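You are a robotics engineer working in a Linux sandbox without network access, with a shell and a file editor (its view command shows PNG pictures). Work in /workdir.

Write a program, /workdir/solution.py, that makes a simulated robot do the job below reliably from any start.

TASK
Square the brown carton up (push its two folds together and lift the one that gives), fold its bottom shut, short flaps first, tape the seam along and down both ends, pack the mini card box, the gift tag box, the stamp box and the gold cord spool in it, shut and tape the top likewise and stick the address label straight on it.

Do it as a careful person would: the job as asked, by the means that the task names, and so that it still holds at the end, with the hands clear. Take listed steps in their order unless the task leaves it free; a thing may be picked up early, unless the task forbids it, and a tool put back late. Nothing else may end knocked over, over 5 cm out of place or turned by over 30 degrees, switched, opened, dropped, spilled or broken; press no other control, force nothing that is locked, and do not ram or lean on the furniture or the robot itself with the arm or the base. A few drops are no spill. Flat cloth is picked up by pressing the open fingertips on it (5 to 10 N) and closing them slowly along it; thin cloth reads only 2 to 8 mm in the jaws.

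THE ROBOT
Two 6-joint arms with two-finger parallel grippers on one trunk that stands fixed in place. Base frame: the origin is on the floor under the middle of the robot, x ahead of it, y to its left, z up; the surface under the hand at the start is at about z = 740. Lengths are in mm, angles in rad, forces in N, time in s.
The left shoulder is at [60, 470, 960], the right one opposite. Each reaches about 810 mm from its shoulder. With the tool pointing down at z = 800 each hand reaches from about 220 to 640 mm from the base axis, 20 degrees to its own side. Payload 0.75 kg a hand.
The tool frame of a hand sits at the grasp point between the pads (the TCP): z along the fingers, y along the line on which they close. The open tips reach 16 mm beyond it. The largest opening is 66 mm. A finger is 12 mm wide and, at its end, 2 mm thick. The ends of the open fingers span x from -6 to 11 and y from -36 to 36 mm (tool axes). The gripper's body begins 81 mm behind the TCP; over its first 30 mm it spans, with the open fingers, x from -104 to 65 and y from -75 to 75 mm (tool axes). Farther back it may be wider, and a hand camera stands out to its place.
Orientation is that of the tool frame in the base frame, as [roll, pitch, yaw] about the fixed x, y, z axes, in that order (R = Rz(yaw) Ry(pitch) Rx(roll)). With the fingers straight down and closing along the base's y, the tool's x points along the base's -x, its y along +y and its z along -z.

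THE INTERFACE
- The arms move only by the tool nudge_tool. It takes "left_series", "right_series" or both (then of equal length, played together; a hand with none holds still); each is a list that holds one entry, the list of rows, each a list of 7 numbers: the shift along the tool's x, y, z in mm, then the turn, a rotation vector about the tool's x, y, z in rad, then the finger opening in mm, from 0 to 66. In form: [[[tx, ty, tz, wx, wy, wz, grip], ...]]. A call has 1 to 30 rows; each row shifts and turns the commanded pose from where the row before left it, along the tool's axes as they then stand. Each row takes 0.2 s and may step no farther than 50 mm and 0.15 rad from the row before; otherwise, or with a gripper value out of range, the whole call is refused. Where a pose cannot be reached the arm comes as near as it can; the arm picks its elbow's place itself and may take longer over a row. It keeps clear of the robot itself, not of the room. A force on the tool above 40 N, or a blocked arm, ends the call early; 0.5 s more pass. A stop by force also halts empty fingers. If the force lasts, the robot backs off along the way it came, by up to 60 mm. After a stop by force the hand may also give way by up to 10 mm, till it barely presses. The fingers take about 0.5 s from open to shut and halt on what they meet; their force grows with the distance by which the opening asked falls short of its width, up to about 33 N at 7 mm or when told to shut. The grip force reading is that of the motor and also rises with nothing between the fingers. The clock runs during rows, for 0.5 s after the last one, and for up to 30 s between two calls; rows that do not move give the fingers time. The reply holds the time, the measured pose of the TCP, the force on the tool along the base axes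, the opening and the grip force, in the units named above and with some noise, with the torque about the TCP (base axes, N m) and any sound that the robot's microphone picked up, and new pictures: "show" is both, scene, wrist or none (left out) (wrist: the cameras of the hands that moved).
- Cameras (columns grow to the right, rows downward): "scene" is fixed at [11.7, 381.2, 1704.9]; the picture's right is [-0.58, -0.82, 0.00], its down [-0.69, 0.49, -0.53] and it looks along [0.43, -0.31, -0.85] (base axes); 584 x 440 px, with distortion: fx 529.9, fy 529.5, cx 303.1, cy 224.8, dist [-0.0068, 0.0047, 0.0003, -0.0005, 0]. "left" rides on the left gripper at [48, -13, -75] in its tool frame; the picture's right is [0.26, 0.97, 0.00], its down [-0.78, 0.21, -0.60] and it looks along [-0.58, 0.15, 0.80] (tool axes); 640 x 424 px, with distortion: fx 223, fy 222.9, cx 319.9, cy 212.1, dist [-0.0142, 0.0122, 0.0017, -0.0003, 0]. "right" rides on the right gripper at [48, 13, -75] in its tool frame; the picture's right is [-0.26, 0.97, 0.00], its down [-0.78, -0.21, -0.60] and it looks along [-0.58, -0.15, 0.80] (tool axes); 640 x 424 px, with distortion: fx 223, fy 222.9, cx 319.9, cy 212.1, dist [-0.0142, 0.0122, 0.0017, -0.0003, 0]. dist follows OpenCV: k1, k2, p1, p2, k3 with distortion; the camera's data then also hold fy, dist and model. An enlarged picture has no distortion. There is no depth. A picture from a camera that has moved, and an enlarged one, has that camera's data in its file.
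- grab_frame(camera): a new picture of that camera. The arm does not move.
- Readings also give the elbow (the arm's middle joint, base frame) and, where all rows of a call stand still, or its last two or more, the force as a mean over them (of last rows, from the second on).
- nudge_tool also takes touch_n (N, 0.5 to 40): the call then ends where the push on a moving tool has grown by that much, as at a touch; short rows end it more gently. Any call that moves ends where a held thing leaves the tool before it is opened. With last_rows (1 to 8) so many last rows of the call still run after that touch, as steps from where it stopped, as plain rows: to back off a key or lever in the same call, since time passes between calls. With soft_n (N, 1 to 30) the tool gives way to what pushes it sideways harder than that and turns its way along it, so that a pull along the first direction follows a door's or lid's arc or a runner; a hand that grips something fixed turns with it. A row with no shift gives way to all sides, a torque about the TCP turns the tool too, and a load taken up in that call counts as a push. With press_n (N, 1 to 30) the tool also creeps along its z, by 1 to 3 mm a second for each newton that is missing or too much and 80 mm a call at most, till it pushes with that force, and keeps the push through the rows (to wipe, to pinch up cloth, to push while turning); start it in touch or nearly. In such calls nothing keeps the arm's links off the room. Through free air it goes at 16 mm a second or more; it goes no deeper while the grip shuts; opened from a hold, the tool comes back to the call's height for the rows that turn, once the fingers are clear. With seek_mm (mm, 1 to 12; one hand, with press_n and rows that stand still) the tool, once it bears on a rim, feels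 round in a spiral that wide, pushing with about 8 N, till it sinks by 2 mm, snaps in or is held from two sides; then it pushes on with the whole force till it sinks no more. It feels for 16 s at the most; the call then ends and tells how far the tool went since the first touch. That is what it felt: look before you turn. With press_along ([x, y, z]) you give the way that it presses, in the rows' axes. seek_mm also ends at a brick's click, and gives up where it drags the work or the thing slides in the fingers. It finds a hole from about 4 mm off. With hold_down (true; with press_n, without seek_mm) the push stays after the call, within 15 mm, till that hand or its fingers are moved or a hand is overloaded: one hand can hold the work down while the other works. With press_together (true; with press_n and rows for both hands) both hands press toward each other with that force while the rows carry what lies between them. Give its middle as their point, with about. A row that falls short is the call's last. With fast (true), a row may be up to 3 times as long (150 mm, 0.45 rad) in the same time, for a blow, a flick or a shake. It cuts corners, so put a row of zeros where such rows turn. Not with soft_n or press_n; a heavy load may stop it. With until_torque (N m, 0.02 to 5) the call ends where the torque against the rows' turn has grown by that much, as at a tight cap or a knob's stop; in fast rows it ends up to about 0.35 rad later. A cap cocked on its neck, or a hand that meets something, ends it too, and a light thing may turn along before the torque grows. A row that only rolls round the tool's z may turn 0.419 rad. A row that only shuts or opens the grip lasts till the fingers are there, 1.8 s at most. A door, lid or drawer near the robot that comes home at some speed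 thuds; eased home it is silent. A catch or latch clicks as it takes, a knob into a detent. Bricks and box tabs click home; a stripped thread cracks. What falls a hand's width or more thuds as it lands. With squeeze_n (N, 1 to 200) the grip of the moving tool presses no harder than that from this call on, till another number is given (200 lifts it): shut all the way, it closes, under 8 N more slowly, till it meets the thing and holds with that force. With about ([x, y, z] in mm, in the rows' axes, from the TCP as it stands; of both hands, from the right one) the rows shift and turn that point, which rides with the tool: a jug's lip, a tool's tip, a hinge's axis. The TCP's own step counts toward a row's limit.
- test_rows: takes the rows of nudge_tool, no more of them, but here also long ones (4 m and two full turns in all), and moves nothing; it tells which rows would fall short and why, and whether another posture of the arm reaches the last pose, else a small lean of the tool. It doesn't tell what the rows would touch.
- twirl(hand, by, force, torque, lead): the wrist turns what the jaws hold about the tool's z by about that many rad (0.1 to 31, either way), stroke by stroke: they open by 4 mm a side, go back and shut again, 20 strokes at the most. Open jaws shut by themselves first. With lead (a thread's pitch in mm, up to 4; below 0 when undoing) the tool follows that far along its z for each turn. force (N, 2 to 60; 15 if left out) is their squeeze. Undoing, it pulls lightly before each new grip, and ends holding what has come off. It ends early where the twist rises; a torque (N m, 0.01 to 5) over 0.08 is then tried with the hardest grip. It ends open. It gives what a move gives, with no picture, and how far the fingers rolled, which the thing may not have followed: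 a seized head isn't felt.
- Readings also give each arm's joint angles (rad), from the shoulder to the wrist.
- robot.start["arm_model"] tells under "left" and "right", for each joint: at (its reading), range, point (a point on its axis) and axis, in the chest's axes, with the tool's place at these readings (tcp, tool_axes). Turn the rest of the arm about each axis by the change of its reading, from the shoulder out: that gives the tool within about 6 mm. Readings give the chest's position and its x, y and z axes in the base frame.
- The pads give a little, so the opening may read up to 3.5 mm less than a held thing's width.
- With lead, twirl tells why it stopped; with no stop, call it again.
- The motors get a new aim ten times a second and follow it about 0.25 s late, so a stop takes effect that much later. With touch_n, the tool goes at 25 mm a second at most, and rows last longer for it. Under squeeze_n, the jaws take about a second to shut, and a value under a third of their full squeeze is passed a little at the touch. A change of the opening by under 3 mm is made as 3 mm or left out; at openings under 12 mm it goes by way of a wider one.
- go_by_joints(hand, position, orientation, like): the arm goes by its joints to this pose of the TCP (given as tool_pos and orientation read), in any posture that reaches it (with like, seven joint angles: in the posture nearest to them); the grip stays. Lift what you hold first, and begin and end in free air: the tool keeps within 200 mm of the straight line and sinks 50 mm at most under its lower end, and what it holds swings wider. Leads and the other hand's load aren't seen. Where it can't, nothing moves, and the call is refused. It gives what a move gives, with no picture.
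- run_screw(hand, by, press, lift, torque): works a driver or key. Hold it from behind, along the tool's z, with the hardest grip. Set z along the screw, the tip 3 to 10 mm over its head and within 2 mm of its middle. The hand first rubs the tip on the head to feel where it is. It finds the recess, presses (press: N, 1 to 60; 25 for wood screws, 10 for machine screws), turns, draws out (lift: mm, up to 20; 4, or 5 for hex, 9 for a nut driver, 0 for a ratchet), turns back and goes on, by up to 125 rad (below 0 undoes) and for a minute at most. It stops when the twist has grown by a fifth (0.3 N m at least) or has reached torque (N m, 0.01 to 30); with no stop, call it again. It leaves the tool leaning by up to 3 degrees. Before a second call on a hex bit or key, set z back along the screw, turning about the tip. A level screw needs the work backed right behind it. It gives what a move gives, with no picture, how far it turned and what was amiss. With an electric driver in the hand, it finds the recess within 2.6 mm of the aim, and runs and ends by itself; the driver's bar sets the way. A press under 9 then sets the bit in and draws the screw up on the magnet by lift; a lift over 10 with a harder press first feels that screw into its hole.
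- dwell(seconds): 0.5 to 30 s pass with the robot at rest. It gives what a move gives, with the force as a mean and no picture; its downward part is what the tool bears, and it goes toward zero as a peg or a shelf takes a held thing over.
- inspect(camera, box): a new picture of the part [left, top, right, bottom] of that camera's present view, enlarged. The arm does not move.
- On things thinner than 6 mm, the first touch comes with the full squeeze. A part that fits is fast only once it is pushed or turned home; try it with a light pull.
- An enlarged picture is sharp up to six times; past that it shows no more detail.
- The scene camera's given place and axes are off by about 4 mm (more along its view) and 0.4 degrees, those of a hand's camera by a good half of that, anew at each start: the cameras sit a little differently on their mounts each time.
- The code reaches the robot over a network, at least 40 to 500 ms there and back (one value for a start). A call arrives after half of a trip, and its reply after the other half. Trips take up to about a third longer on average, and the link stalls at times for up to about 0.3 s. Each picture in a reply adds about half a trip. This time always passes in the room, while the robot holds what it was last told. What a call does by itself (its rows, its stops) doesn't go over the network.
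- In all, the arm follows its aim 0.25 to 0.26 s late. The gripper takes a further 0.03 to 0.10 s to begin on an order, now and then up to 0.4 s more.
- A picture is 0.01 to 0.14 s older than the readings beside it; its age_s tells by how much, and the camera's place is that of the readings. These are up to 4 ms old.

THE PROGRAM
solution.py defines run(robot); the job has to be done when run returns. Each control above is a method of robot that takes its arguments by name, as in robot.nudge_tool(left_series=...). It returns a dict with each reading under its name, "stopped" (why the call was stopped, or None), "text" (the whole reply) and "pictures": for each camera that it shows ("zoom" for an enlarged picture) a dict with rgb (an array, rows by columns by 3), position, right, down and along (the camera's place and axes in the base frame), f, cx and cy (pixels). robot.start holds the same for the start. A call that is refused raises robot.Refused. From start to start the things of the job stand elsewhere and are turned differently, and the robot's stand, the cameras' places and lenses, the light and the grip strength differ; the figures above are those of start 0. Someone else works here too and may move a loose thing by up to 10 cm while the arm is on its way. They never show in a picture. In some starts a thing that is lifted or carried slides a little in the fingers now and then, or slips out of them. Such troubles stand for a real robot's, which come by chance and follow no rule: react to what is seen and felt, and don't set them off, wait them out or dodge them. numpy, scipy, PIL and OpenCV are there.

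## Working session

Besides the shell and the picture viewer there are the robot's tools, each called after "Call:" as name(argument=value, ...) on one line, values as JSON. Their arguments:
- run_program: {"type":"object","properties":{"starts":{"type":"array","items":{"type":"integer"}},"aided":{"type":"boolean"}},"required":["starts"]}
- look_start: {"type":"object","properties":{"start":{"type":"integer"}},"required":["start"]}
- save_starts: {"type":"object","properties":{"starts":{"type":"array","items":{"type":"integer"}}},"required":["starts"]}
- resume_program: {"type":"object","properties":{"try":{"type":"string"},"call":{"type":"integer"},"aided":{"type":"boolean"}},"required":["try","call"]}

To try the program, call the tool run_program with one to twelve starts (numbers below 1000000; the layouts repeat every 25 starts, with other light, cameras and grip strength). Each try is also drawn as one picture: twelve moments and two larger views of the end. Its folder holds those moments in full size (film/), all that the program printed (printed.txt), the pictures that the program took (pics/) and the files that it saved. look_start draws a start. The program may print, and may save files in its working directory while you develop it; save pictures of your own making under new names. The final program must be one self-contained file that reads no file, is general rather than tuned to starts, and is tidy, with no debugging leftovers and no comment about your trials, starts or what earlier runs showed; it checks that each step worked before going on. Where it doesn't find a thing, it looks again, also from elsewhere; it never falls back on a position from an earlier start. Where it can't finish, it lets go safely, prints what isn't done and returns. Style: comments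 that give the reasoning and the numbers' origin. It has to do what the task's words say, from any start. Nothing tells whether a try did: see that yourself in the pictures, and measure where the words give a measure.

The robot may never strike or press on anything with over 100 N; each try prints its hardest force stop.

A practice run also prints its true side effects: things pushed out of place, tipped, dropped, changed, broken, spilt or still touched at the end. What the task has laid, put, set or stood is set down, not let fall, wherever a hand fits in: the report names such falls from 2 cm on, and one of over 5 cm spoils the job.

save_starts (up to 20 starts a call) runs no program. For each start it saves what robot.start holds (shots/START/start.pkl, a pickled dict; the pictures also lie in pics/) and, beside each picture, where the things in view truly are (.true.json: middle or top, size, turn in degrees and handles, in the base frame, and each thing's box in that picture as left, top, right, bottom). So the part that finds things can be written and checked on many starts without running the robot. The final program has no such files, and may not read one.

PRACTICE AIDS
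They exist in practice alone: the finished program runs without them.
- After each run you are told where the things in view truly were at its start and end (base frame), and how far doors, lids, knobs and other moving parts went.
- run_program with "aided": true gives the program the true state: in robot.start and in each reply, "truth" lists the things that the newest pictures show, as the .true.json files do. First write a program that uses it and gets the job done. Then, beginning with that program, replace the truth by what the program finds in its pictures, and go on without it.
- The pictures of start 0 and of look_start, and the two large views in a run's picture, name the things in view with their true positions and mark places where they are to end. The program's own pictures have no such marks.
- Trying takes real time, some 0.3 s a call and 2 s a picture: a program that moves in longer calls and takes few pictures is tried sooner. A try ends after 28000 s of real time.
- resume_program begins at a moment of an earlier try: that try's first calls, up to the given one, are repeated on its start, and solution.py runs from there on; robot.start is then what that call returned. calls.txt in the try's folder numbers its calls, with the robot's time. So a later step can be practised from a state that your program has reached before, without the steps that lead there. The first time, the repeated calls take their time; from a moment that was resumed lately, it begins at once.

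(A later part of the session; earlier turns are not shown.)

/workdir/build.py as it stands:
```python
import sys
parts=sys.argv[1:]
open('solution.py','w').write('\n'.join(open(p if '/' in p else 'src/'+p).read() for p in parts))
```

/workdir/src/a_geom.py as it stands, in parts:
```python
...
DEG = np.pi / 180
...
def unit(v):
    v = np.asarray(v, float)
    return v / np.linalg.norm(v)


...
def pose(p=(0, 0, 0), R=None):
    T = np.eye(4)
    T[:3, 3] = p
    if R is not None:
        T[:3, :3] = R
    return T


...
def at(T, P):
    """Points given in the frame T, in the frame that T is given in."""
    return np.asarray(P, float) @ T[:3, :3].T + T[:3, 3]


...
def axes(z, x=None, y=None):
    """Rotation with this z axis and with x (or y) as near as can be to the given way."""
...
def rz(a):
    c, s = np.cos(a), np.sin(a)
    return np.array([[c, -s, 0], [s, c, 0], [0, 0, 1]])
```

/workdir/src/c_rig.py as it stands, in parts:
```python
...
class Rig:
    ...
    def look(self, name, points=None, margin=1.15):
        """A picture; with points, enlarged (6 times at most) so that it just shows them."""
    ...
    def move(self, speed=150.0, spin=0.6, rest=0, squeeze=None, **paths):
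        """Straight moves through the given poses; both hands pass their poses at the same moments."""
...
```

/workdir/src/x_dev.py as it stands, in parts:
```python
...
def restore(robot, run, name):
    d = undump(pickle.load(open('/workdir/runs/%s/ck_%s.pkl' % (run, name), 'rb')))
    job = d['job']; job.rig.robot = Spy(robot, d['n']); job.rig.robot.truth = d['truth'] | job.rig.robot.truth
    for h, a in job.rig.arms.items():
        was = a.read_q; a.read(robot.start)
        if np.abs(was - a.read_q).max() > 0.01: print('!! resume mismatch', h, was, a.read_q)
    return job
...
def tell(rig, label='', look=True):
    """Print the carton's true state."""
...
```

```bash
cd /workdir && cat src/a_geom.py src/b_kin.py src/c_rig.py
```

```text
import cv2
import numpy as np
from scipy import ndimage
from scipy.optimize import least_squares
from scipy.spatial.transform import Rotation

# ---------------------------------------------------------------------------
# Geometry. A pose is a 4 x 4 matrix in the base frame; lengths are in mm.
# ---------------------------------------------------------------------------
X, Y, Z = np.eye(3)
DEG = np.pi / 180
HANDS = ("left", "right")


class Trouble(Exception):
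    """A step that could not be done."""


def unit(v):
    v = np.asarray(v, float)
    return v / np.linalg.norm(v)


def rot(v):
    """Matrix of a rotation vector."""
    return cv2.Rodrigues(np.asarray(v, float).reshape(3, 1))[0]


def rotvec(R):
    return Rotation.from_matrix(R).as_rotvec()


def pose(p=(0, 0, 0), R=None):
    T = np.eye(4)
    T[:3, 3] = p
    if R is not None:
        T[:3, :3] = R
    return T


def inv(T):
    return pose(-T[:3, :3].T @ T[:3, 3], T[:3, :3].T)


def at(T, P):
    """Points given in the frame T, in the frame that T is given in."""
    return np.asarray(P, float) @ T[:3, :3].T + T[:3, 3]


def shifted(T, d):
    return pose(d) @ T


def turn_about(point, v):
    R = rot(v)
    return pose(np.asarray(point, float) - R @ point, R)


def axes(z, x=None, y=None):
    """Rotation with this z axis and with x (or y) as near as can be to the given way."""
    z = unit(z)
    if x is not None:
        x = unit(np.asarray(x, float) - z * (z @ x))
        return np.column_stack([x, np.cross(z, x), z])
    y = unit(np.asarray(y, float) - z * (z @ y))
    return np.column_stack([np.cross(y, z), y, z])


def blend(A, B, s):
    R = A[:3, :3] @ rot(s * rotvec(A[:3, :3].T @ B[:3, :3]))
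    return pose(A[:3, 3] + s * (B[:3, 3] - A[:3, 3]), R)


def gap(A, B):
    """Distance and angle between two poses."""
    return np.linalg.norm(A[:3, 3] - B[:3, 3]), np.linalg.norm(rotvec(A[:3, :3].T @ B[:3, :3]))


def wrap(a):
    return (a + np.pi) % (2 * np.pi) - np.pi


def heading(v):
    return np.arctan2(v[1], v[0])


def level(angle):
    return np.array([np.cos(angle), np.sin(angle), 0.0])


def rx(a):
    c, s = np.cos(a), np.sin(a)
    return np.array([[1, 0, 0], [0, c, -s], [0, s, c]])


def ry(a):
    c, s = np.cos(a), np.sin(a)
    return np.array([[c, 0, s], [0, 1, 0], [-s, 0, c]])


def rz(a):
    c, s = np.cos(a), np.sin(a)
    return np.array([[c, -s, 0], [s, c, 0], [0, 0, 1]])


class Chain:
    """One arm: waist, shoulder, elbow and a wrist whose three axes meet in a point.

    Its angles are those of the readings without the unused third one; waist, forearm roll and
    tool roll are signed so that the same formulas serve both arms.
    """

    def __init__(self, model, chest):
        used = [0, 1, 3, 4, 5, 6]
        point = np.array(model["point"])[used] + chest
        self.side = 1 if point[0][1] > 0 else -1
        self.sign = np.array([-self.side, 1, 1, -self.side, 1, -self.side])
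        self.limit = np.sort(np.array(model["range"])[used] * self.sign[:, None], axis=1)
        self.shoulder = point[1]
        upper = point[2] - point[1]
        self.upper = np.linalg.norm(upper)
        self.fore = np.linalg.norm(point[4] - point[2])
        self.hand = np.linalg.norm(np.array(model["tcp"]) + chest - point[4])
        q = self.angles(model["at"])
        self.crook = np.arctan2(upper @ level(q[0]), upper[2]) - q[1]

    def angles(self, reading):
        return np.array(reading)[[0, 1, 3, 4, 5, 6]] * self.sign

    def reading(self, q):
        return np.insert(q * self.sign, 2, 0.0).tolist()

    def links(self, q):
        """Elbow, wrist, the six joint axes and the tool's pose."""
        R0 = rz(q[0])
        elbow = self.shoulder + self.upper * (R0 @ ry(q[1] + self.crook)[:, 2])
        R2 = R0 @ ry(q[1] + q[2])
        wrist = elbow + self.fore * R2[:, 2]
        R4 = R2 @ rz(q[3]) @ ry(q[4])
        R = R4 @ rz(q[5])
        joint_axes = np.array([Z, R0[:, 1], R0[:, 1], R2[:, 2], R4[:, 1], R[:, 2]])
        return elbow, wrist, joint_axes, pose(wrist + self.hand * R[:, 2], R)

    def forward(self, q):
        return self.links(q)[3]

    def jacobian(self, q):
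        elbow, wrist, a, T = self.links(q)
        arms = T[:3, 3] - np.array([self.shoulder, self.shoulder, elbow, wrist, wrist, wrist])
        return np.vstack([np.cross(a, arms).T, a.T])

    def inverse(self, T, near=None, flip=None):
        """Angles for a tool pose (elbow up); a pose out of reach gives the stretched arm.

        Of the two wrist postures it takes the one nearer to `near`, or the one named by `flip`.
        """
        w = T[:3, 3] - self.hand * T[:3, 2] - self.shoulder
        waist = np.arctan2(w[1], w[0])
        d = np.linalg.norm(w)
        bend = np.arccos(np.clip((d * d - self.upper ** 2 - self.fore ** 2) / (2 * self.upper * self.fore), -1, 1))
        lean = np.arctan2(np.hypot(w[0], w[1]), w[2]) - np.arctan2(
            self.fore * np.sin(bend), self.upper + self.fore * np.cos(bend))
        M = (rz(waist) @ ry(lean + bend)).T @ T[:3, :3]
        found = []
        for s in ((1, -1) if flip is None else (-1,) if flip else (1,)):
            q = np.array([waist, lean - self.crook, bend + self.crook, np.arctan2(s * M[1, 2], s * M[0, 2]),
                          s * np.arccos(np.clip(M[2, 2], -1, 1)), np.arctan2(s * M[2, 1], -s * M[2, 0])])
            if near is not None:
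                q[[3, 5]] = near[[3, 5]] + wrap(q[[3, 5]] - near[[3, 5]])
            found.append(q)
        return found[0] if near is None else min(found, key=lambda q: np.abs(q - near).sum())

    def weight(self, q, load=None):
        """Torque of gravity about each joint (N m); load is (kg, point in the tool frame)."""
        elbow, wrist, a, T = self.links(q)
        s = self.shoulder
        # Masses (kg) of an arm of this build, each with the last joint that carries it.
        parts = [(0.8, s + 0.7 * (elbow - s), 1), (0.8, elbow + 0.35 * (wrist - elbow), 2),
                 (0.3, elbow + 0.85 * (wrist - elbow), 3), (0.4, wrist + 45 * T[:3, 2], 4),
                 (0.7, wrist + 115 * T[:3, 2] - 10 * T[:3, 0], 5)]
        if load is not None:
            parts.append((load[0], at(T, load[1]), 5))
        pivots = np.array([s, s, elbow, wrist, wrist, wrist])
        torque = np.zeros(6)
        for mass, centre, last in parts:
            d = centre - pivots[:last + 1]
            torque[:last + 1] += 9.81e-3 * mass * (d[:, 0] * a[:last + 1, 1] - d[:, 1] * a[:last + 1, 0])
        return torque

    def room(self, q):
        """How far (rad) the angles are from the nearest joint stop or from the stretched arm."""
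        return min((q - self.limit[:, 0]).min(), (self.limit[:, 1] - q).min(), q[2] - self.crook - 0.05)


# ---------------------------------------------------------------------------
# Pictures and motion.
# ---------------------------------------------------------------------------
TABLE = 740.0
ROW_S = 0.2
OPEN = 66.0
# The soft joints yield to torque (rad per N m) and trail their command by their friction (rad).
JOINT_GIVE = np.array([0.13, 0.13, 0.12, 0.9, 0.7, 2.0]) * DEG
JOINT_DRAG = np.array([0.27, 0.6, 0.48, 0.12, 0.13, 0.28]) * DEG


def camera_pose(picture):
    u, _, vt = np.linalg.svd(np.column_stack([picture["right"], picture["down"], picture["along"]]))
    return pose(picture["position"], u @ vt)


class View:
    """A picture without distortion and the pose of its camera (x right, y down, z along)."""

    def __init__(self, picture, T, name):
        self.T, self.name = T, name
        self.f, self.centre = float(picture["f"]), np.array([picture["cx"], picture["cy"]]) - 0.5   # counted from pixel middles
        self.rgb = np.ascontiguousarray(picture["rgb"])
        if picture.get("dist") is not None:
            K = np.array([[self.f, 0, self.centre[0]], [0, picture["fy"], self.centre[1]], [0, 0, 1]])
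            even = K.copy()
            even[1, 1] = self.f
            maps = cv2.initUndistortRectifyMap(K, np.array(picture["dist"], float), None, even, self.rgb.shape[1::-1], cv2.CV_32FC1)
            self.rgb = cv2.remap(self.rgb, *maps, cv2.INTER_CUBIC, borderMode=cv2.BORDER_REPLICATE)
        self.size = np.array(self.rgb.shape[1::-1])

    @property
    def eye(self):
        return self.T[:3, 3]

    def project(self, P):
        Q = (np.asarray(P, float) - self.eye) @ self.T[:3, :3]
        return self.f * Q[..., :2] / np.maximum(Q[..., 2:], 1.0) + self.centre

    def rays(self, uv):
        xy = (np.asarray(uv, float) - self.centre) / self.f
        d = np.concatenate([xy, np.ones_like(xy[..., :1])], -1) @ self.T[:3, :3].T
        return d / np.linalg.norm(d, axis=-1, keepdims=True)

    def hit(self, uv, height):
        """Where the rays of these pixels cross a level plane."""
        d = self.rays(uv)
        return self.eye + d * ((height - self.eye[2]) / np.minimum(d[..., 2:], -1e-3))

    def holds(self, uv, margin=2):
        return ((uv >= margin) & (uv <= self.size - 1 - margin)).all(-1)


def sample(image, uv):
    """Values of an image at pixel places of any array shape."""
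    flat = np.clip(uv, -9, 9999).astype(np.float32).reshape(-1, 2)
    n = len(flat)
    grid = np.concatenate([flat, np.zeros((-n % 512, 2), np.float32)]).reshape(-1, 512, 2)
    values = cv2.remap(image, grid, None, cv2.INTER_LINEAR)
    return values.reshape(-1, *image.shape[2:])[:n].reshape(uv.shape[:-1] + image.shape[2:])


class Arm:
    """What is known of one arm. `aim` is where the tool should truly be, `command` what the robot holds."""

    def __init__(self, name, start):
        self.name = name
        self.chain = Chain(start["arm_model"][name], np.array(start["chest position"]))
        self.offset = np.zeros(6)       # true minus read joint angles, from the calibration
        self.mount = np.eye(4)          # the camera's true pose in its stated pose
        self.load = None
        self.grip = OPEN
        self.read(start)
        self.resume()

    def read(self, reply):
        key = self.name + "_"
        self.read_pose = pose(reply[key + "tool_pos"], Rotation.from_euler("xyz", reply[key + "orientation"]).as_matrix())
        self.read_q = self.chain.angles(reply[key + "joint angles"])
        self.force = np.array(reply[key + "ft_force"])
        self.width = reply[key + "gripper_width"]

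    def resume(self):
        """Go on from where the arm stands, as the robot does after a stop."""
        self.aim_q = self.q
        self.command = self.read_pose
        self.drag = np.zeros(6)
        self.bias = np.zeros(6)

    @property
    def q(self):
        return self.read_q + self.offset

    @property
    def now(self):
        return self.chain.forward(self.q)

    @property
    def aim(self):
        return self.chain.forward(self.aim_q)

    def order(self, q):
        """The pose to command so that the joints truly come to q, in spite of sag and friction."""
        self.drag = np.clip(self.drag + 4 * (q - self.aim_q), -JOINT_DRAG, JOINT_DRAG)
        self.bias = self.bias * np.exp(-np.abs(q - self.aim_q).max())
        self.aim_q = q
        return self.chain.forward(q - self.offset - JOINT_GIVE * self.chain.weight(q, self.load) + self.drag + self.bias)

    def row(self, q):
        step = inv(self.command) @ self.order(q)
        shift, turn = step[:3, 3], rotvec(step[:3, :3])
        cut = min(1.0, 49.0 / (np.linalg.norm(shift) + 1e-9), 0.147 / (np.linalg.norm(turn) + 1e-9))
        shift, turn = np.round(shift * cut, 1), np.round(turn * cut, 3)
        self.command = self.command @ pose(shift, rot(turn))
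        return shift.tolist() + turn.tolist() + [float(self.grip)]


class Rig:
    """The robot, moved and seen in true coordinates."""

    def __init__(self, robot):
        self.robot = robot
        self.arms = {h: Arm(h, robot.start) for h in HANDS}
        self.left, self.right = self.arms["left"], self.arms["right"]
        self.lenses = {c: {k: v for k, v in p.items() if k != "rgb"} | {"size": p["rgb"].shape[1::-1]}
                       for c, p in robot.start["pictures"].items()}
        self.scene_pose = camera_pose(self.lenses["scene"])
        for h, arm in self.arms.items():
            arm.camera = inv(arm.read_pose) @ camera_pose(self.lenses[h])

    def call(self, control, **arguments):
        reply = getattr(self.robot, control)(**arguments)
        for h, arm in self.arms.items():
            if h + "_tool_pos" in reply:
                arm.read(reply)
        return reply

    def camera(self, name):
        if name == "scene":
            return self.scene_pose
        arm = self.arms[name]
        return arm.now @ arm.camera @ arm.mount

    def look(self, name, points=None, margin=1.15):
        """A picture; with points, enlarged (6 times at most) so that it just shows them."""
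        T, lens = self.camera(name), self.lenses[name]
        if points is not None:
            Q = at(inv(T), points).reshape(-1, 3)
            uv = lens["f"] * Q[:, :2] / np.maximum(Q[:, 2:], 1.0) + [lens["cx"], lens["cy"]]
            size = np.array(lens["size"], float)
            low, high = np.clip(uv.min(0), 0, size), np.clip(uv.max(0), 0, size)
            half = size / 2 * np.clip(((high - low) / size).max() * margin, 1 / 6, 1)
            if half[0] < 0.45 * size[0]:
                middle = np.clip((low + high) / 2, half, size - half)
                box = np.round(np.r_[middle - half, middle + half]).astype(int).tolist()
                return View(self.call("inspect", camera=name, box=box)["pictures"]["zoom"], T, name)
        return View(self.call("grab_frame", camera=name)["pictures"][name], T, name)

    def play(self, joints, **options):
        """Run the arms through these true joint angles, one row each. Tells whether all rows ran."""
        count = len(next(iter(joints.values())))
        for first in range(0, count, 30):
            series = {h + "_series": [[self.arms[h].row(q) for q in qs[first:first + 30]]] for h, qs in joints.items()}
            stopped = self.call("nudge_tool", **series, **options)["stopped"]
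            if stopped:
                print("stopped:", stopped)
                for h in joints:
                    self.arms[h].resume()
                return False
        return True

    def move(self, speed=150.0, spin=0.6, rest=0, squeeze=None, **paths):
        """Straight moves through the given poses; both hands pass their poses at the same moments."""
        paths = {h: [self.arms[h].aim] + (list(p) if isinstance(p, list) else [p]) for h, p in paths.items()}
        legs = max(len(p) for p in paths.values())
        paths = {h: p + p[-1:] * (legs - len(p)) for h, p in paths.items()}
        steps = np.array([[gap(a, b) for a, b in zip(p, p[1:])] for p in paths.values()]).max(0)
        clock = np.r_[0, np.cumsum(np.maximum((steps / [speed, spin]).max(1), 1e-3))]
        # Every corner of a long leg gets a row of its own; short legs are run through.
        marks = [0.0]
        for a, b in zip(clock, clock[1:]):
            if b - marks[-1] > 0.6 * ROW_S or b == clock[-1]:
                marks += np.linspace(marks[-1], b, int(np.ceil((b - marks[-1]) / ROW_S - 0.05)) + 1 or 2)[1:].tolist() or [b]
        joints = {}
        for h, path in paths.items():
            chain, q, joints[h] = self.arms[h].chain, self.arms[h].aim_q, []
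            for t in marks[1:] + marks[-1:] * rest:
                k = min(np.searchsorted(clock, t - 1e-9) - 1, legs - 2)
                q = chain.inverse(blend(path[k], path[k + 1], (t - clock[k]) / (clock[k + 1] - clock[k])), q)
                joints[h].append(q)
        return self.play(joints, **({} if squeeze is None else {"squeeze_n": squeeze}))

    def swing(self, pace=0.45, **goals):
        """Move in joint space (rad/s) to these true joint angles, the wrist posture staying the same."""
        counts = []
        for h, q in goals.items():
            arm = self.arms[h]
            poses = [arm.chain.forward(k) for k in np.linspace(arm.aim_q, q, 9)]
            far, turn = np.array([gap(a, b) for a, b in zip(poses, poses[1:])]).max(0) * 8
            counts.append(max(np.abs(q - arm.aim_q).max() / (2 * pace * ROW_S), far / (100 * pace), turn / (0.3 * pace)))
        n = int(np.ceil(max(counts))) + 1
        return self.play({h: list(np.linspace(self.arms[h].aim_q, q, n + 1)[1:]) + [q] for h, q in goals.items()})

    def jump(self, hand, q):
        """Let the robot plan the way to these true joint angles; this may change the wrist posture."""
        arm = self.arms[hand]
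        arm.bias = np.zeros(6)
        T = arm.order(q)
        try:
            reply = self.call("go_by_joints", hand=hand, position=T[:3, 3].tolist(), like=arm.chain.reading(q - arm.offset),
                              orientation=Rotation.from_matrix(T[:3, :3]).as_euler("xyz").tolist())
        except self.robot.Refused as refusal:
            reply = {"stopped": str(refusal)}
        if reply["stopped"]:
            print("stopped:", reply["stopped"])
            arm.resume()
            return False
        arm.command = T
        arm.aim_q = arm.chain.inverse(arm.aim, arm.q)
        return True

    def settle(self, *hands, tolerance=1.2, tries=3):
        """In free air, trim the commands till the tools stand at their aims."""
        for _ in range(tries):
            late = [self.arms[h] for h in hands if gap(self.arms[h].now, self.arms[h].aim) @ np.array([1, 100]) > tolerance + 0.5]
            if not late:
                return
            for arm in late:
                error = arm.aim_q - arm.q
                error[np.abs(error) < 0.0012] = 0
                arm.bias = arm.bias + 0.8 * error
                arm.drag = np.where(error == 0, arm.drag, np.sign(error) * JOINT_DRAG)
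            self.play({arm.name: [arm.aim_q] * 3 for arm in late})

    def fingers(self, squeeze=None, rows=4, **widths):
        for h, width in widths.items():
            self.arms[h].grip = width
        self.play({h: [self.arms[h].aim_q] * rows for h in widths}, **({} if squeeze is None else {"squeeze_n": squeeze}))
```

```bash
cd /workdir && cat src/d_cal.py src/x_dev.py src/x_main.py off.py
```

```text
# ---------------------------------------------------------------------------
# Calibration. The joint readings are off by constant angles and every camera sits a little off its stated
# place. The leaflet is rich in corners and stands still, so all cameras look at it, the hands from six
# postures each, and the errors are those that make all rays to the same corner meet.
# ---------------------------------------------------------------------------
LEAFLET_MIDDLE_Z = TABLE + 130      # it leans back about 25 degrees behind the work place
LEAFLET_LEAN = 25 * DEG
# Camera place, row of the picture that sees the leaflet (degrees below its middle) and roll of the view,
# for the left hand; the right one mirrors them. They spread all six joint angles widely.
SURVEY = [((320, 450, 1150), -30, -80), ((250, 430, 1240), 10, -70), ((280, 130, 1070), -30, -10),
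          ((420, 210, 1240), -30, 10), ((300, 260, 1190), -30, 70), ((410, 370, 1190), -30, 100)]


def gaze(arm, eye, target, row, roll):
    """Tool pose that puts its camera at `eye` and sees `target` at the given row angle, clear of the fingers."""
    seen = arm.camera[:3, :3] @ unit([-0.03 * arm.chain.side, np.tan(row), 1])
    R = axes(np.asarray(target, float) - eye, x=-Z) @ rz(roll) @ axes(seen, x=X).T
    return pose(eye - R @ arm.camera[:3, 3], R)


def find_leaflet(view):
    """Middle of the dark print on white that stands behind the work place."""
    rgb = view.rgb.astype(np.float32)
    grey = rgb.mean(-1)
    paper = cv2.morphologyEx(rgb, cv2.MORPH_CLOSE, np.ones((5, 5)))
    white = (paper[..., 2] > 0.68 * paper[..., 0]) & (paper.mean(-1) > np.median(grey))
    rows, columns = np.nonzero(white & (grey < 0.85 * paper.mean(-1)))
    P = view.hit(np.c_[columns, rows], LEAFLET_MIDDLE_Z)
    P = P[(P[:, 0] > 600) & (P[:, 0] < 1050) & (np.abs(P[:, 1]) < 400)]
    if len(P) < 30:
        return np.array([800.0, 0.0, LEAFLET_MIDDLE_Z])
    return np.median(P, 0)


def leaflet_tracks(views, middle):
    """Pixels of the same leaflet corners in many views: arrays of corner number, view number and pixel."""
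    u, v = np.meshgrid(np.arange(-330, 330, 0.8), np.arange(-260, 260, 0.8))
    plane = middle - u[..., None] * Y - v[..., None] * np.array([np.sin(LEAFLET_LEAN), 0, np.cos(LEAFLET_LEAN)])
    sift = cv2.SIFT_create(2500, contrastThreshold=0.02)
    maps, flats, keys = [], [], []
    for view in views:
        # Drawn onto the leaflet's rough plane, all views look alike whatever their slant.
        maps.append(view.project(plane).astype(np.float32))
        grey = sample(cv2.cvtColor(view.rgb, cv2.COLOR_RGB2GRAY), maps[-1]).astype(np.float32)
        flats.append(np.clip(grey * 220 / max(np.percentile(grey, 97), 20), 0, 255).astype(np.uint8))
        mask = cv2.erode(view.holds(maps[-1]).astype(np.uint8), np.ones((9, 9))) * (cv2.blur(flats[-1], (21, 21)) > 60)
        points, codes = sift.detectAndCompute(flats[-1], mask.astype(np.uint8))
        keys.append((np.array([p.pt for p in points], np.float32), codes))

    def link(a, b):
        if min(len(keys[a][0]), len(keys[b][0])) < 20:
            return None, []
        pairs = cv2.BFMatcher().knnMatch(keys[a][1], keys[b][1], k=2)
        i, j = np.array([(m.queryIdx, m.trainIdx) for m, n in pairs if m.distance < 0.8 * n.distance], int).reshape(-1, 2).T
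        H, good = cv2.findHomography(keys[a][0][i], keys[b][0][j], cv2.RANSAC, 2.5) if len(i) > 12 else (None, None)
        return (H, keys[a][0][i[good.ravel() > 0]]) if H is not None and good.sum() >= 15 else (None, [])

    def detail(image):
        image = image.astype(np.float32)
        wide = cv2.GaussianBlur(image, (0, 0), 7)
        return np.clip(128 + 200 * (cv2.GaussianBlur(image, (0, 0), 1.0) - wide) / (wide + 25), 0, 255).astype(np.uint8)

    richest = np.argsort([-len(k[0]) * (view.name != "scene") for k, view in zip(keys, views)])[:3]
    links = max(([link(a, b) for b in range(len(views))] for a in richest),
                key=lambda found: sum(np.sqrt(len(p)) for _, p in found) - np.sqrt(max(len(p) for _, p in found)))
    first = int(np.argmax([len(p) for _, p in links]))
    shared = np.concatenate([p for k, (_, p) in enumerate(links) if k != first and len(p)] or [np.zeros((0, 2))])
    if len(shared) < 60:
        raise Trouble("the cameras found too little in common to calibrate the arms")
    mask = np.zeros(u.shape, np.uint8)
    mask[tuple(shared[:, ::-1].astype(int).T)] = 1
    base = detail(flats[first])
    corners = cv2.goodFeaturesToTrack(base, 160, 0.02, 14, mask=cv2.dilate(mask, np.ones((17, 17))), blockSize=9)
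    tracks = []
    for k, (H, _) in enumerate(links):
        if H is None:
            continue
        over = detail(cv2.warpPerspective(flats[k], H, u.shape[::-1], flags=cv2.INTER_LINEAR | cv2.WARP_INVERSE_MAP))
        moved, found, _ = cv2.calcOpticalFlowPyrLK(base, over, corners, None, winSize=(25, 25), maxLevel=1)
        places = sample(maps[k], cv2.perspectiveTransform(moved, H)[:, 0])
        for n, (a, b) in enumerate(zip(corners[:, 0], moved[:, 0])):
            patches = [cv2.getRectSubPix(image, (25, 25), tuple(map(float, p))) for image, p in ((base, a), (over, b))]
            if found[n] and np.linalg.norm(a - b) < 8 and cv2.matchTemplate(*patches, cv2.TM_CCOEFF_NORMED)[0, 0] > 0.8:
                tracks.append((n, k, *places[n]))
    tracks = np.array(tracks)
    tracks = tracks[np.bincount(tracks[:, 0].astype(int))[tracks[:, 0].astype(int)] >= 4]
    return np.unique(tracks[:, 0], return_inverse=True)[1], tracks[:, 1].astype(int), tracks[:, 2:]


def adjust(rig, views, angles, tracks):
    """Bundle adjustment: sets joint offsets and camera mounts, and returns the corners and the rays' miss (mm)."""
    corner, seen_in, pixels = tracks
    local = np.zeros((len(corner), 3))
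    for k, view in enumerate(views):
        local[seen_in == k] = view.rays(pixels[seen_in == k]) @ view.T[:3, :3]
    stated = camera_pose(rig.lenses["scene"])
    # Expected size of each error, from the robot's description; then a small error of each single view,
    # for the arm's flex. A view counts as much as some 20 corners, since its corners err together.
    one_arm = np.r_[np.array([1.5, 1.2, 1.2, 4, 3, 4]) * DEG, [2.0] * 3, [0.25 * DEG] * 3]
    spread = np.r_[one_arm, one_arm, 3, 3, 5, [0.4 * DEG] * 3, np.tile([0.06 * DEG] * 3, len(views))]
    weight = np.sqrt(20 / np.maximum(np.bincount(seen_in), 20))[seen_in] / 0.15

    def misses(x):
        x = x * spread
        cameras = []
        for view, q, wobble in zip(views, angles, x[30:].reshape(-1, 3)):
            if view.name == "scene":
                T = stated @ pose(x[24:27], rot(x[27:30]))
            else:
                arm, e = rig.arms[view.name], x[12 * HANDS.index(view.name):]
                T = arm.chain.forward(q + e[:6]) @ arm.camera @ pose(e[6:9], rot(e[9:12])) @ pose(R=rot(wobble))
            cameras.append(T)
        cameras = np.array(cameras)[seen_in]
        d, eye = np.einsum("nij,nj->ni", cameras[:, :3, :3], local), cameras[:, :3, 3]
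        across = np.eye(3) - d[:, :, None] * d[:, None, :]
        A, b = np.zeros((corner.max() + 1, 3, 3)), np.zeros((corner.max() + 1, 3))
        np.add.at(A, corner, across * trust[:, None, None])
        np.add.at(b, corner, np.einsum("nij,nj->ni", across, eye) * trust[:, None])
        points = np.linalg.solve(A + 1e-9 * np.eye(3), b[..., None])[..., 0]
        return np.einsum("nij,nj->ni", across, points[corner] - eye), points

    x, trust = np.zeros(len(spread)), np.ones(len(corner))
    for _ in range(4):
        x = least_squares(lambda x: np.r_[(misses(x)[0] * (weight * np.sqrt(trust))[:, None]).ravel(), x], x,
                          method="lm", max_nfev=5 * len(x)).x
        miss = np.linalg.norm(misses(x)[0], axis=1)
        trust = 1 / (1 + (miss / (2.5 * np.median(miss))) ** 4)
    points = misses(x)[1]
    x = x * spread
    for k, h in enumerate(HANDS):
        arm, e = rig.arms[h], x[12 * k:]
        arm.aim_q = arm.aim_q + e[:6] - arm.offset
        arm.offset, arm.mount = e[:6], pose(e[6:9], rot(e[9:12]))
    rig.scene_pose = stated @ pose(x[24:27], rot(x[27:30]))
    return points, np.median(miss)


def calibrate(rig):
    """Returns points of the leaflet."""
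    middle = find_leaflet(rig.look("scene"))
    outline = middle + np.array([[s * 65, t * 220, s * 140] for s in (-1, 1) for t in (-1, 1)])
    views, angles = [], []
    for number, (eye, row, roll) in enumerate(SURVEY):
        goals = {}
        for h, arm in rig.arms.items():
            side = arm.chain.side
            T = gaze(arm, np.array(eye) * [1, side, 1], middle, row * DEG, side * roll * DEG)
            goals[h] = arm.chain.inverse(T, flip=False)
        rig.swing(**goals)
        rig.call("dwell", seconds=0.6)      # a picture is older than its readings, so the arms must be at rest
        for h in HANDS + ("scene",) * (number in (0, 2)):
            views.append(rig.look(h, outline, margin=1.0))
            angles.append(rig.arms[h].read_q if h != "scene" else None)
    tracks = leaflet_tracks(views, middle)
    counts = np.bincount(tracks[1], minlength=len(views))
    points, miss = adjust(rig, views, angles, tracks)
    DEBUG(dict(views=views, angles=angles, middle=middle, counts=counts, miss=miss, points=points))
    for h in HANDS:
        if sum(n >= 15 for n, view in zip(counts, views) if view.name == h) < 4 or miss > 1.0:
            raise Trouble("the %s arm could not be calibrated" % h)
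    return points


import pickle, os, sys, json, traceback, time as _time
np.set_printoptions(linewidth=200, suppress=True, precision=2)
_dbg = []
def DEBUG(d): _dbg.append(d)
class Spy:
    """Counts calls and keeps the newest truth."""
    def __init__(self, robot, n=0):
        self._r, self.n, self.start, self.Refused, self.truth, self.log = robot, n, robot.start, robot.Refused, {}, []
        self._take(robot.start)
    def _take(self, r):
        self.last = r
        if 'time_s' in r: self.t = r['time_s']
        if r.get('pictures'):
            self.fresh = {t['name']: t for t in r.get('truth') or []}
            self.truth.update(self.fresh)
    def __getattr__(self, name):
        f = getattr(self._r, name)
        def g(**kw):
            r = f(**kw); self.n += 1; self._take(r)
            extra = [l for l in r['text'].split('\n') if not l.startswith(('left_', 'right_', 'time_s', 'chest', 'left joints', 'right joints'))]
            if name == 'nudge_tool' and extra: print('   [call %d] %s' % (self.n, ' | '.join(extra)[:300]))
            return r
        return g
def dump(obj):
    if isinstance(obj, (Rig, Arm, Chain, View)) or type(obj).__name__ in ('Job', 'Carton', 'Gun'):
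        return ('#obj', type(obj).__name__, {k: dump(v) for k, v in obj.__dict__.items() if k not in ('robot', 'left', 'right')})
    if isinstance(obj, dict): return {k: dump(v) for k, v in obj.items()}
    if isinstance(obj, (list, tuple)): return type(obj)(dump(v) for v in obj)
    return obj
def undump(d):
    if isinstance(d, tuple) and len(d) == 3 and isinstance(d[0], str) and d[0] == '#obj':
        o = object.__new__(globals()[d[1]]); o.__dict__.update(undump(d[2]))
        if d[1] == 'Rig': o.left, o.right = o.arms['left'], o.arms['right']
        return o
    if isinstance(d, dict): return {k: undump(v) for k, v in d.items()}
    if isinstance(d, (list, tuple)): return type(d)(undump(v) for v in d)
    return d

def checkpoint(job, name):
    """Save the state so that a later run can resume here."""
    n = job.rig.robot.n
    pickle.dump(dump(dict(job=job, n=n, truth=job.rig.robot.truth)), open('ck_%s.pkl' % name, 'wb'))
    print('== checkpoint %s at call %d, t=%.1f' % (name, n, job.rig.robot.t))
def restore(robot, run, name):
    d = undump(pickle.load(open('/workdir/runs/%s/ck_%s.pkl' % (run, name), 'rb')))
    job = d['job']; job.rig.robot = Spy(robot, d['n']); job.rig.robot.truth = d['truth'] | job.rig.robot.truth
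    for h, a in job.rig.arms.items():
        was = a.read_q; a.read(robot.start)
        if np.abs(was - a.read_q).max() > 0.01: print('!! resume mismatch', h, was, a.read_q)
    return job
def keep(name, obj): pickle.dump(dump(obj), open(name + '.pkl', 'wb'))
def tell(rig, label='', look=True):
    """Print the carton's true state."""
    if look: rig.look('scene')
    T = rig.robot.fresh; s = label + ' [%d]' % rig.robot.n
    if 'brown carton' in T: c = T['brown carton']; s += ' C %s yaw %s tilt %s' % (c['centre'], c['yaw'], c['tilt'])
    if 'brown carton inside' in T: s += ' in %s' % T['brown carton inside']['top']
    for n, t in sorted(T.items()):
        if 'now' in t: s += ' %s=%d' % (''.join(w[0] if w not in ('back',) else 'K' for w in n.split()[2:]), t['now'])
    for h, a in rig.arms.items(): s += ' |%s d%s F%s w%.0f' % (h[0], np.round(a.now[:3, 3] - a.aim[:3, 3]), np.round(a.force), a.width)
    print(s)
def gun_truth(rig):
    t = rig.robot.fresh.get('red tape gun'); return t and {k: t[k] for k in ('centre', 'yaw', 'tilt', 'handles') if k in t}
class Job: pass
def tip(p,z,x=None,y=None):
    R=axes(z,x=x,y=y); return pose(np.array(p,float)-16*R[:,2],R)
def run(robot):
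    job=restore(robot,'008_start10','cal'); rig=job.rig
    def go(**k): rig.swing(**{h:rig.arms[h].chain.inverse(T,flip=False) for h,T in k.items()}); rig.settle(*k)
    C=pose([498,40,740],rz(-90*DEG))
    rig.left.grip=rig.right.grip=0
    zl=unit([0.3,-0.45,-1]); zr=unit([0.3,0.35,-1])
    L=lambda x,z,zz=zl:tip(at(C,[x,-10,z]),zz,x=-X)
    R=lambda x,z,zz=zr:tip(at(C,[x,-25,z]),zz,x=-X)
    go(left=L(-125,80),right=R(283,80))
    rig.move(left=L(-122,12),right=R(283,12)); rig.settle(*HANDS); tell(rig,'near')
    rig.move(left=L(-122,1),right=R(283,2),speed=30,rest=2); tell(rig,'down')
    rig.move(left=L(-108,1),right=R(268,2),speed=20,rest=2); tell(rig,'pushed')
    rig.look('scene',at(C,[[240,-80,0],[300,30,30]]))
    checkpoint(job,'pushed')
    arc=lambda th,r=156:(112+r*np.cos(th*DEG),2+r*np.sin(th*DEG))
    for th in (10,25,45,60):
        f=min(th/60,1)
        rig.move(right=R(*arc(th),unit([0.3,0.35+f*0.9,-1])),left=L(-108,1,unit([0.3,-0.45-0.3*f,-1])),speed=40,rest=1); tell(rig,'th%d'%th)
    checkpoint(job,'up60')
    rig.move(right=shifted(rig.right.aim,[0,-60,30]),speed=40); tell(rig,'free')
    rig.call('dwell',seconds=10); tell(rig,'later')
# offline access to the library
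import os
for _p in sorted(os.listdir('/workdir/src')):
    if _p.endswith('.py') and (_p[0]<'x' or _p=='x_dev.py'): exec(compile(open('/workdir/src/'+_p).read(),'/workdir/src/'+_p,'exec'))
def load(p): return undump(pickle.load(open(p,'rb')))
def save(name,ims,cols=3,scale=1):
    H=max(i.shape[0] for i in ims); W=max(i.shape[1] for i in ims)
    ims=[cv2.copyMakeBorder(i,0,H-i.shape[0],0,W-i.shape[1],0) for i in ims]
    while len(ims)%cols: ims.append(np.zeros((H,W,3),np.uint8))
    m=np.vstack([np.hstack(ims[i:i+cols]) for i in range(0,len(ims),cols)])
    if scale!=1: m=cv2.resize(m,None,fx=scale,fy=scale,interpolation=cv2.INTER_AREA if scale<1 else cv2.INTER_CUBIC)
    cv2.imwrite('/workdir/v/'+name+'.png',m[:,:,::-1])
def dots(im,uv,c=(0,255,255),r=1):
    for u in np.reshape(uv,(-1,2)):
        if abs(u).max()<3e3: cv2.circle(im,(int(u[0]*16),int(u[1]*16)),int(r*16),c,-1,cv2.LINE_AA,4)
import glob
if 'Job' not in globals():
    class Job: pass
def pic(path,rig,name):
    from dv import loadpic
    p=loadpic(path)
    if name=='scene': return View(p,rig.scene_pose,name)
    a=rig.arms[name]; q=a.chain.inverse(camera_pose(p)@inv(a.camera),flip=False)
    return View(p,a.chain.forward(q+a.offset)@a.camera@a.mount,name)
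def rect(v,T,xr,yr,st=0.5,grid=20):
    """view drawn on the x-y plane of T, with a grid"""
    u,w=np.meshgrid(np.arange(xr[0],xr[1],st),np.arange(yr[1],yr[0],-st)); im=sample(v.rgb,v.project(at(T,np.stack([u,w,0*u],-1)))).copy()
    ov=im.copy()
    for x in range(int(np.ceil(xr[0]/grid))*grid,xr[1],grid):
        c=int((x-xr[0])/st); ov[:,c]=(0,255,255); cv2.putText(im,str(x),(c+1,10),0,0.33,(255,255,255),1)
    for y in range(int(np.ceil((yr[0]+1)/grid))*grid,yr[1]+1,grid):
        c=int((yr[1]-y)/st); ov[c]=(0,255,255); cv2.putText(im,str(y),(1,c-1),0,0.33,(255,255,255),1)
    return cv2.addWeighted(im,0.75,ov,0.25,0)
```

View /workdir/start0/pics/000_scene.png

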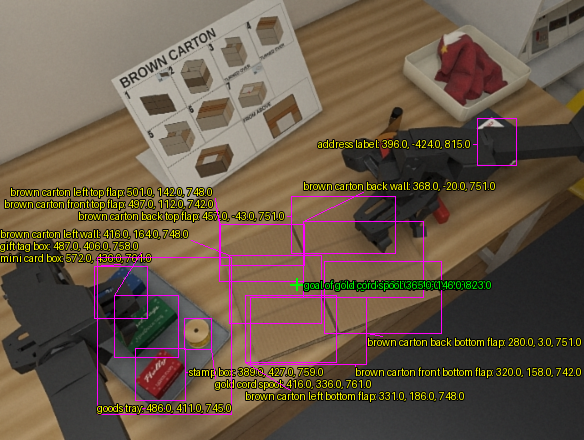

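```bash
cd /workdir && ls runs/009_start10 runs/009_start10/film runs/009_start10/pics | head -70; cat runs/009_start10/printed.txt; cat shots/10/pics/*scene*.true.json 2>/dev/null | head -c 5000; ls shots/10 shots/10/pics
```

```text
runs/009_start10:
calls.txt
ck_pushed.pkl
ck_up60.pkl
film
film.png
pics
printed.txt
solution.py

runs/009_start10/film:
00_0s.png
01_15s.png
02_21s.png
03_41s.png
04_49s.png
05_55s.png
06_56s.png
07_60s.png
08_64s.png
09_68s.png
10_79s.png
11_79s.png

runs/009_start10/pics:
037_scene.json
037_scene.png
048_scene.json
048_scene.png
050_scene.json
050_scene.png
052_scene.json
052_scene.png
053_zoom.json
053_zoom.png
055_scene.json
055_scene.png
057_scene.json
057_scene.png
059_scene.json
059_scene.png
061_scene.json
061_scene.png
063_scene.json
063_scene.png
066_scene.json
066_scene.png
near [40] C [498.0, 40.0, 742.0] yaw -90.0 tilt 0 in [453.0, 40.0, 823.0] Kbf=0 Kw=178 fbf=0 ftf=0 lbf=0 ltf=0 lw=2 |l d[ 1. -0. -0.] F[ 6. -3. -5.] w0 |r d[-2.  0.  0.] F[ 3.  2. -5.] w0
down [42] C [498.0, 40.0, 742.0] yaw -90.0 tilt 0 in [453.0, 40.0, 823.0] Kbf=0 Kw=178 fbf=0 ftf=0 lbf=0 ltf=0 lw=2 |l d[ 1. -1.  0.] F[-5.  3.  5.] w0 |r d[-2.  0. -1.] F[-5. -2.  4.] w0
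pushed [44] C [499.0, 39.0, 742.0] yaw -90.0 tilt 0 in [454.0, 39.0, 823.0] Kbf=0 Kw=178 fbf=0 ftf=0 lbf=0 ltf=0 lw=2 |l d[4. 4. 1.] F[-6.  7.  4.] w0 |r d[ 3. -3.  3.] F[-7. -5.  3.] w0
== checkpoint pushed at call 45, t=58.0
th10 [47] C [499.0, 40.0, 749.0] yaw -90.0 tilt 4 in [455.0, 47.0, 831.0] Kbf=0 Kw=178 fbf=0 lbf=0 ltf=0 lw=2 rbf=0 |l d[5. 4. 1.] F[2. 1. 4.] w0 |r d[ 3. -3.  2.] F[ 7.  2. -6.] w0
th25 [49] C [500.0, 45.0, 762.0] yaw -91.0 tilt 10 in [456.0, 60.0, 842.0] Kbf=0 Kw=178 fbf=0 lbf=0 ltf=0 lw=2 rbf=0 |l d[6. 8. 2.] F[2. 1. 2.] w0 |r d[ 3. -6.  2.] F[ 4. -1. -3.] w0
th45 [51] C [507.0, 59.0, 775.0] yaw -91.0 tilt 18 in [463.0, 84.0, 853.0] Kbf=0 Kw=178 fbf=0 lbf=0 ltf=0 lw=2 rbf=0 rw=2 |l d[14. 19.  1.] F[1. 7. 2.] w0 |r d[  9. -14.   6.] F[-2. -9. -2.] w0
th60 [53] C [513.0, 68.0, 785.0] yaw -89.0 tilt 23 in [468.0, 100.0, 860.0] Kbf=0 Kw=178 fbf=0 lbf=0 ltf=0 lw=2 rbf=0 rw=2 |l d[16. 25.  1.] F[0. 7. 1.] w0 |r d[ 23. -28.  11.] F[ -5. -12.   3.] w0
== checkpoint up60 at call 53, t=65.9
free [55] C [500.0, 39.0, 742.0] yaw -89.0 tilt 0 in [456.0, 39.0, 824.0] Kbf=0 Kw=178 fbf=0 ftf=0 lbf=0 ltf=0 lw=2 rbf=0 |l d[2. 6. 1.] F[-2.  2.  2.] w0 |r d[0. 2. 6.] F[ 6.  2. -4.] w0
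later [57] C [500.0, 39.0, 742.0] yaw -89.0 tilt 0 in [456.0, 39.0, 824.0] Kbf=0 Kw=178 fbf=0 ftf=0 lbf=0 ltf=0 lw=2 rbf=0 |l d[2. 6. 1.] F[-3.  2.  2.] w0 |r d[0. 2. 6.] F[ 5.  2. -3.] w0
{"time_s": 0.0, "things": [{"name": "brown carton", "centre": [498.0, 40.0, 742.0], "size": [220.0, 101.0, 4.0], "yaw": -90.0, "tilt": 0, "foot_top_z": [740.0, 743.0]}, {"name": "mini card box", "centre": [588.0, 295.0, 761.0], "size": [120.0, 56.0, 34.0], "yaw": -88.0, "tilt": 0, "foot_top_z": [744.0, 778.0], "box": [284, 91, 321, 134]}, {"name": "brown carton inside", "top": [453.0, 40.0, 823.0], "size": [208.0, 148.0], "yaw": -90.0}, {"name": "gift tag box", "centre": [498.0, 290.0, 758.0], "size": [104.0, 54.0, 28.0], "yaw": -93.0, "tilt": 0, "foot_top_z": [744.0, 772.0], "box": [258, 105, 283, 143]}, {"name": "stamp box", "centre": [410.0, 338.0, 759.0], "size": [70.0, 48.0, 30.0], "yaw": -86.0, "tilt": 0, "foot_top_z": [744.0, 774.0]}, {"name": "gold cord spool", "centre": [410.0, 243.0, 761.0], "size": [46.0, 46.0, 34.0], "yaw": 90.0, "tilt": 0, "foot_top_z": [744.0, 778.0]}, {"name": "address label", "centre": [447.0, -495.0, 815.0], "size": [76.0, 114.0, 0.0], "yaw": -90.0, "tilt": 0, "foot_top_z": [814.0, 816.0], "box": [354, 361, 424, 419]}, {"name": "goods tray", "centre": [498.0, 295.0, 745.0], "size": [190.0, 270.0, 10.0], "yaw": -90.0, "tilt": 0, "foot_top_z": [740.0, 750.0], "box": [214, 90, 329, 166]}, {"name": "brown carton back bottom flap", "centre": [407.0, -120.0, 751.0], "handles": [[374.0, -156.0, 751.0]], "moves": "turns", "axis": [0.0, -1.0, 0.0], "pivot": [447.0, -120.0, 751.0], "now": 0.0, "shut_open": [90.0, 0.0], "box": [265, 217, 332, 302]}, {"name": "brown carton right bottom flap", "centre": [411.0, -150.0, 745.0], "handles": [[378.0, -124.0, 744.0]], "moves":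 "turns", "axis": [0.0, 1.0, -0.03], "pivot": [451.0, -150.0, 745.0], "now": -0.0, "shut_open": [90.0, 0.0], "box": [301, 291, 332, 302]}, {"name": "brown carton front bottom flap", "centre": [407.0, 40.0, 742.0], "handles": [[374.0, 76.0, 742.0]], "moves": "turns", "axis": [0.0, 1.0, 0.0], "pivot": [447.0, 40.0, 742.0], "now": 0.0, "shut_open": [90.0, 0.0], "box": [244, 181, 296, 248]}, {"name": "brown carton left bottom flap", "centre": [411.0, 70.0, 748.0], "handles": [[378.0, 44.0, 749.0]], "moves": "turns", "axis": [0.0, -1.0, 0.03], "pivot": [451.0, 70.0, 748.0], "now": 0.0, "shut_open": [90.0, 0.0], "box": [245, 171, 296, 226]}, {"name": "brown carton back wall", "centre": [498.0, -120.0, 751.0], "moves": "turns", "axis": [-1.0, 0.0, 0.0], "pivot": [498.0, -230.0, 749.0], "now": 178.0, "shut_open": [90.0, 0.0], "box": [296, 203, 373, 292]}, {"name": "brown carton right wall", "centre": [498.0, -150.0, 745.0], "moves": "turns", "axis": [-1.0, 0.0, 0.0], "pivot": [498.0, -70.0, 743.0], "now": 2.0, "shut_open": [90.0, 0.0], "box": [334, 277, 371, 292]}, {"name": "brown carton left wall", "centre": [498.0, 70.0, 748.0], "moves": "turns", "axis": [-1.0, 0.0, 0.0], "pivot": [498.0, -10.0, 749.0], "now": 2.0, "shut_open": [90.0, 0.0], "box": [275, 159, 332, 216]}, {"name": "brown carton back top flap", "centre": [589.0, -120.0, 751.0], "handles": [[622.0, -120.0, 751.0]], "moves": "turns", "axis": [0.0, 1.0, 0.0], "pivot": [549.0, -120.0, 751.0], "now": 0.0, "shut_open": [90.0, 0.0], "box": [335, 194, 404, 275]}]}shots/10:
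pics
start.pkl

shots/10/pics:
000_left.json
000_left.png
000_left.true.json
000_right.json
000_right.png
000_right.true.json
000_scene.json
000_scene.png
000_scene.true.json
```

```bash
cd /workdir && cat > src/x_main.py <<'EOF'
class Job: pass
def tip(p,z,x=None,y=None):
    R=axes(z,x=x,y=y); return pose(np.array(p,float)-16*R[:,2],R)
def run(robot):
    job=restore(robot,'009_start10','pushed'); rig=job.rig
    C=pose([498,40,740],rz(-90*DEG))
    zl=unit([0.3,-0.45,-1]); zr=unit([0.3,0.35,-1])
    L=lambda x,z,zz=zl:tip(at(C,[x,-10,z]),zz,x=-X)
    R=lambda x,z,zz=zr:tip(at(C,[x,-25,z]),zz,x=-X)
    for d in (5,10,15,20,25,30):
        rig.move(left=L(-108+d,1),right=R(268-d,2+d*0.5),speed=20,rest=2); tell(rig,'deeper%d'%d)
    rig.look('scene',at(C,[[-130,-130,0],[300,130,160]]))
EOF
python3 build.py a_geom.py b_kin.py c_rig.py d_cal.py x_dev.py x_main.py
```

```text
(no output)
```

Call:
resume_program(try="009_start10", call=45, aided=true)

```text
start 10: the program ran to its end; ended at 67 s after 13 calls; force stops 0; side effects: swap is still touched; swap right is still touched; swap left is still touched; swap back is still touched; picture: runs/010_start10/film.png
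truly, at the start (base frame, mm): brown carton middle [498.0, 40.0, 742.0], turned -90.0 degrees; mini card box middle [588.0, 295.0, 761.0], turned -88.0 degrees; brown carton inside top [453.0, 40.0, 823.0], turned -90.0 degrees; gift tag box middle [498.0, 290.0, 758.0], turned -93.0 degrees; stamp box middle [410.0, 338.0, 759.0], turned -86.0 degrees; gold cord spool middle [410.0, 243.0, 761.0], turned 90.0 degrees; address label middle [447.0, -495.0, 815.0], turned -90.0 degrees; goods tray middle [498.0, 295.0, 745.0], turned -90.0 degrees; brown carton back bottom flap middle [407.0, -120.0, 751.0], turned to 0.0 degrees (shut 90.0, open 0.0); brown carton right bottom flap middle [411.0, -150.0, 745.0], turned to -0.0 degrees (shut 90.0, open 0.0); brown carton front bottom flap middle [407.0, 40.0, 742.0], turned to 0.0 degrees (shut 90.0, open 0.0); brown carton left bottom flap middle [411.0, 70.0, 748.0], turned to 0.0 degrees (shut 90.0, open 0.0); brown carton back wall middle [498.0, -120.0, 751.0], turned to 178.0 degrees (shut 90.0, open 0.0); brown carton right wall middle [498.0, -150.0, 745.0], turned to 2.0 degrees (shut 90.0, open 0.0); brown carton left wall middle [498.0, 70.0, 748.0], turned to 2.0 degrees (shut 90.0, open 0.0); brown carton back top flap middle [589.0, -120.0, 751.0], turned to 0.0 degrees (shut 90.0, open 0.0)
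truly, at the end (base frame, mm): brown carton middle [515.0, 38.0, 744.0], turned -91.0 degrees; mini card box middle [588.0, 295.0, 761.0], turned -88.0 degrees; brown carton inside top [471.0, 40.0, 826.0], turned -91.0 degrees; gift tag box middle [498.0, 290.0, 758.0], turned -93.0 degrees; stamp box middle [410.0, 338.0, 759.0], turned -86.0 degrees; gold cord spool middle [410.0, 243.0, 761.0], turned 90.0 degrees; address label middle [447.0, -495.0, 815.0], turned -90.0 degrees; brown carton left wall middle [516.0, 68.0, 750.0], turned to 2.0 degrees (shut 90.0, open 0.0); brown carton right wall middle [510.0, -152.0, 750.0], turned to 2.0 degrees (shut 90.0, open 0.0); brown carton right bottom flap middle [423.0, -150.0, 750.0], turned to -0.0 degrees (shut 90.0, open 0.0); brown carton left bottom flap middle [429.0, 70.0, 750.0], turned to 0.0 degrees (shut 90.0, open 0.0); brown carton back wall middle [511.0, -122.0, 757.0], turned to 178.0 degrees (shut 90.0, open 0.0); red tape gun middle [523.0, -345.0, 769.0], turned 0.0 degrees; brown carton back bottom flap middle [420.0, -120.0, 757.0], turned to 0.0 degrees (shut 90.0, open 0.0); brown carton left top flap middle [603.0, 66.0, 750.0], turned to 0.0 degrees (shut 90.0, open 0.0); goods tray middle [498.0, 295.0, 745.0], turned -90.0 degrees
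truly, parts that move: brown carton back bottom flap turns from 90 (shut) to 0 (open) degrees: 0 at the start, 0 to 0 on the way, 0 at the end; brown carton right bottom flap turns from 90 (shut) to 0 (open) degrees: -0 at the start, -0 to -0 on the way, -0 at the end; brown carton front bottom flap turns from 90 (shut) to 0 (open) degrees: 0 at the start, 0 to 0 on the way, 0 at the end; brown carton left bottom flap turns from 90 (shut) to 0 (open) degrees: 0 at the start, 0 to 0 on the way, 0 at the end; brown carton back wall turns from 90 (shut) to 0 (open) degrees: 178 at the start, 178 to 178 on the way, 178 at the end; brown carton right wall turns from 90 (shut) to 0 (open) degrees: 2 at the start, 2 to 2 on the way, 2 at the end; brown carton left wall turns from 90 (shut) to 0 (open) degrees: 2 at the start, 2 to 2 on the way, 2 at the end; brown carton back top flap turns from 90 (shut) to 0 (open) degrees: 0 at the start, 0 to 0 on the way, 0 at the end
deeper5 [47] C [502.0, 39.0, 742.0] yaw -90.0 tilt 0 in [458.0, 40.0, 824.0] Kbf=0 Kw=178 lbf=0 ltf=0 lw=2 rbf=0 rw=2 |l d[8. 8. 2.] F[-8. 11.  5.] w0 |r d[ 7. -8.  2.] F[-3. -6.  2.] w0
deeper10 [49] C [504.0, 39.0, 742.0] yaw -91.0 tilt 0 in [460.0, 40.0, 824.0] Kbf=0 Kw=178 lbf=0 ltf=0 lw=2 rbf=0 rw=2 |l d[11. 13.  2.] F[-7. 11.  5.] w0 |r d[  6. -13.  -1.] F[-4. -9. -3.] w0
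deeper15 [51] C [507.0, 38.0, 743.0] yaw -91.0 tilt 0 in [462.0, 40.0, 824.0] Kbf=0 Kw=178 lbf=0 ltf=0 lw=2 rbf=0 rw=2 |l d[14. 18.  1.] F[-8. 14.  6.] w0 |r d[  7. -19.  -2.] F[ -2. -11.  -5.] w0
deeper20 [53] C [509.0, 38.0, 743.0] yaw -91.0 tilt 1 in [465.0, 40.0, 825.0] Kbf=0 Kw=178 lbf=0 ltf=0 lw=2 rbf=0 rw=2 |l d[16. 22.  1.] F[-7. 14.  7.] w0 |r d[  8. -24.  -3.] F[ -2. -11.  -7.] w0
deeper25 [55] C [512.0, 38.0, 743.0] yaw -91.0 tilt 1 in [467.0, 40.0, 825.0] Kbf=0 Kw=178 lbf=0 ltf=0 lw=2 rbf=0 rw=2 |l d[20. 27.  1.] F[-9. 18.  7.] w0 |r d[ 11. -29.  -4.] F[ -5. -16.  -1.] w0
deeper30 [57] C [515.0, 38.0, 744.0] yaw -91.0 tilt 1 in [471.0, 40.0, 826.0] Kbf=0 Kw=178 lbf=0 ltf=0 lw=2 rbf=0 rw=2 |l d[24. 32.  2.] F[-10.  20.   8.] w0 |r d[ 13. -33.  -4.] F[ -6. -19.  -4.] w0
```

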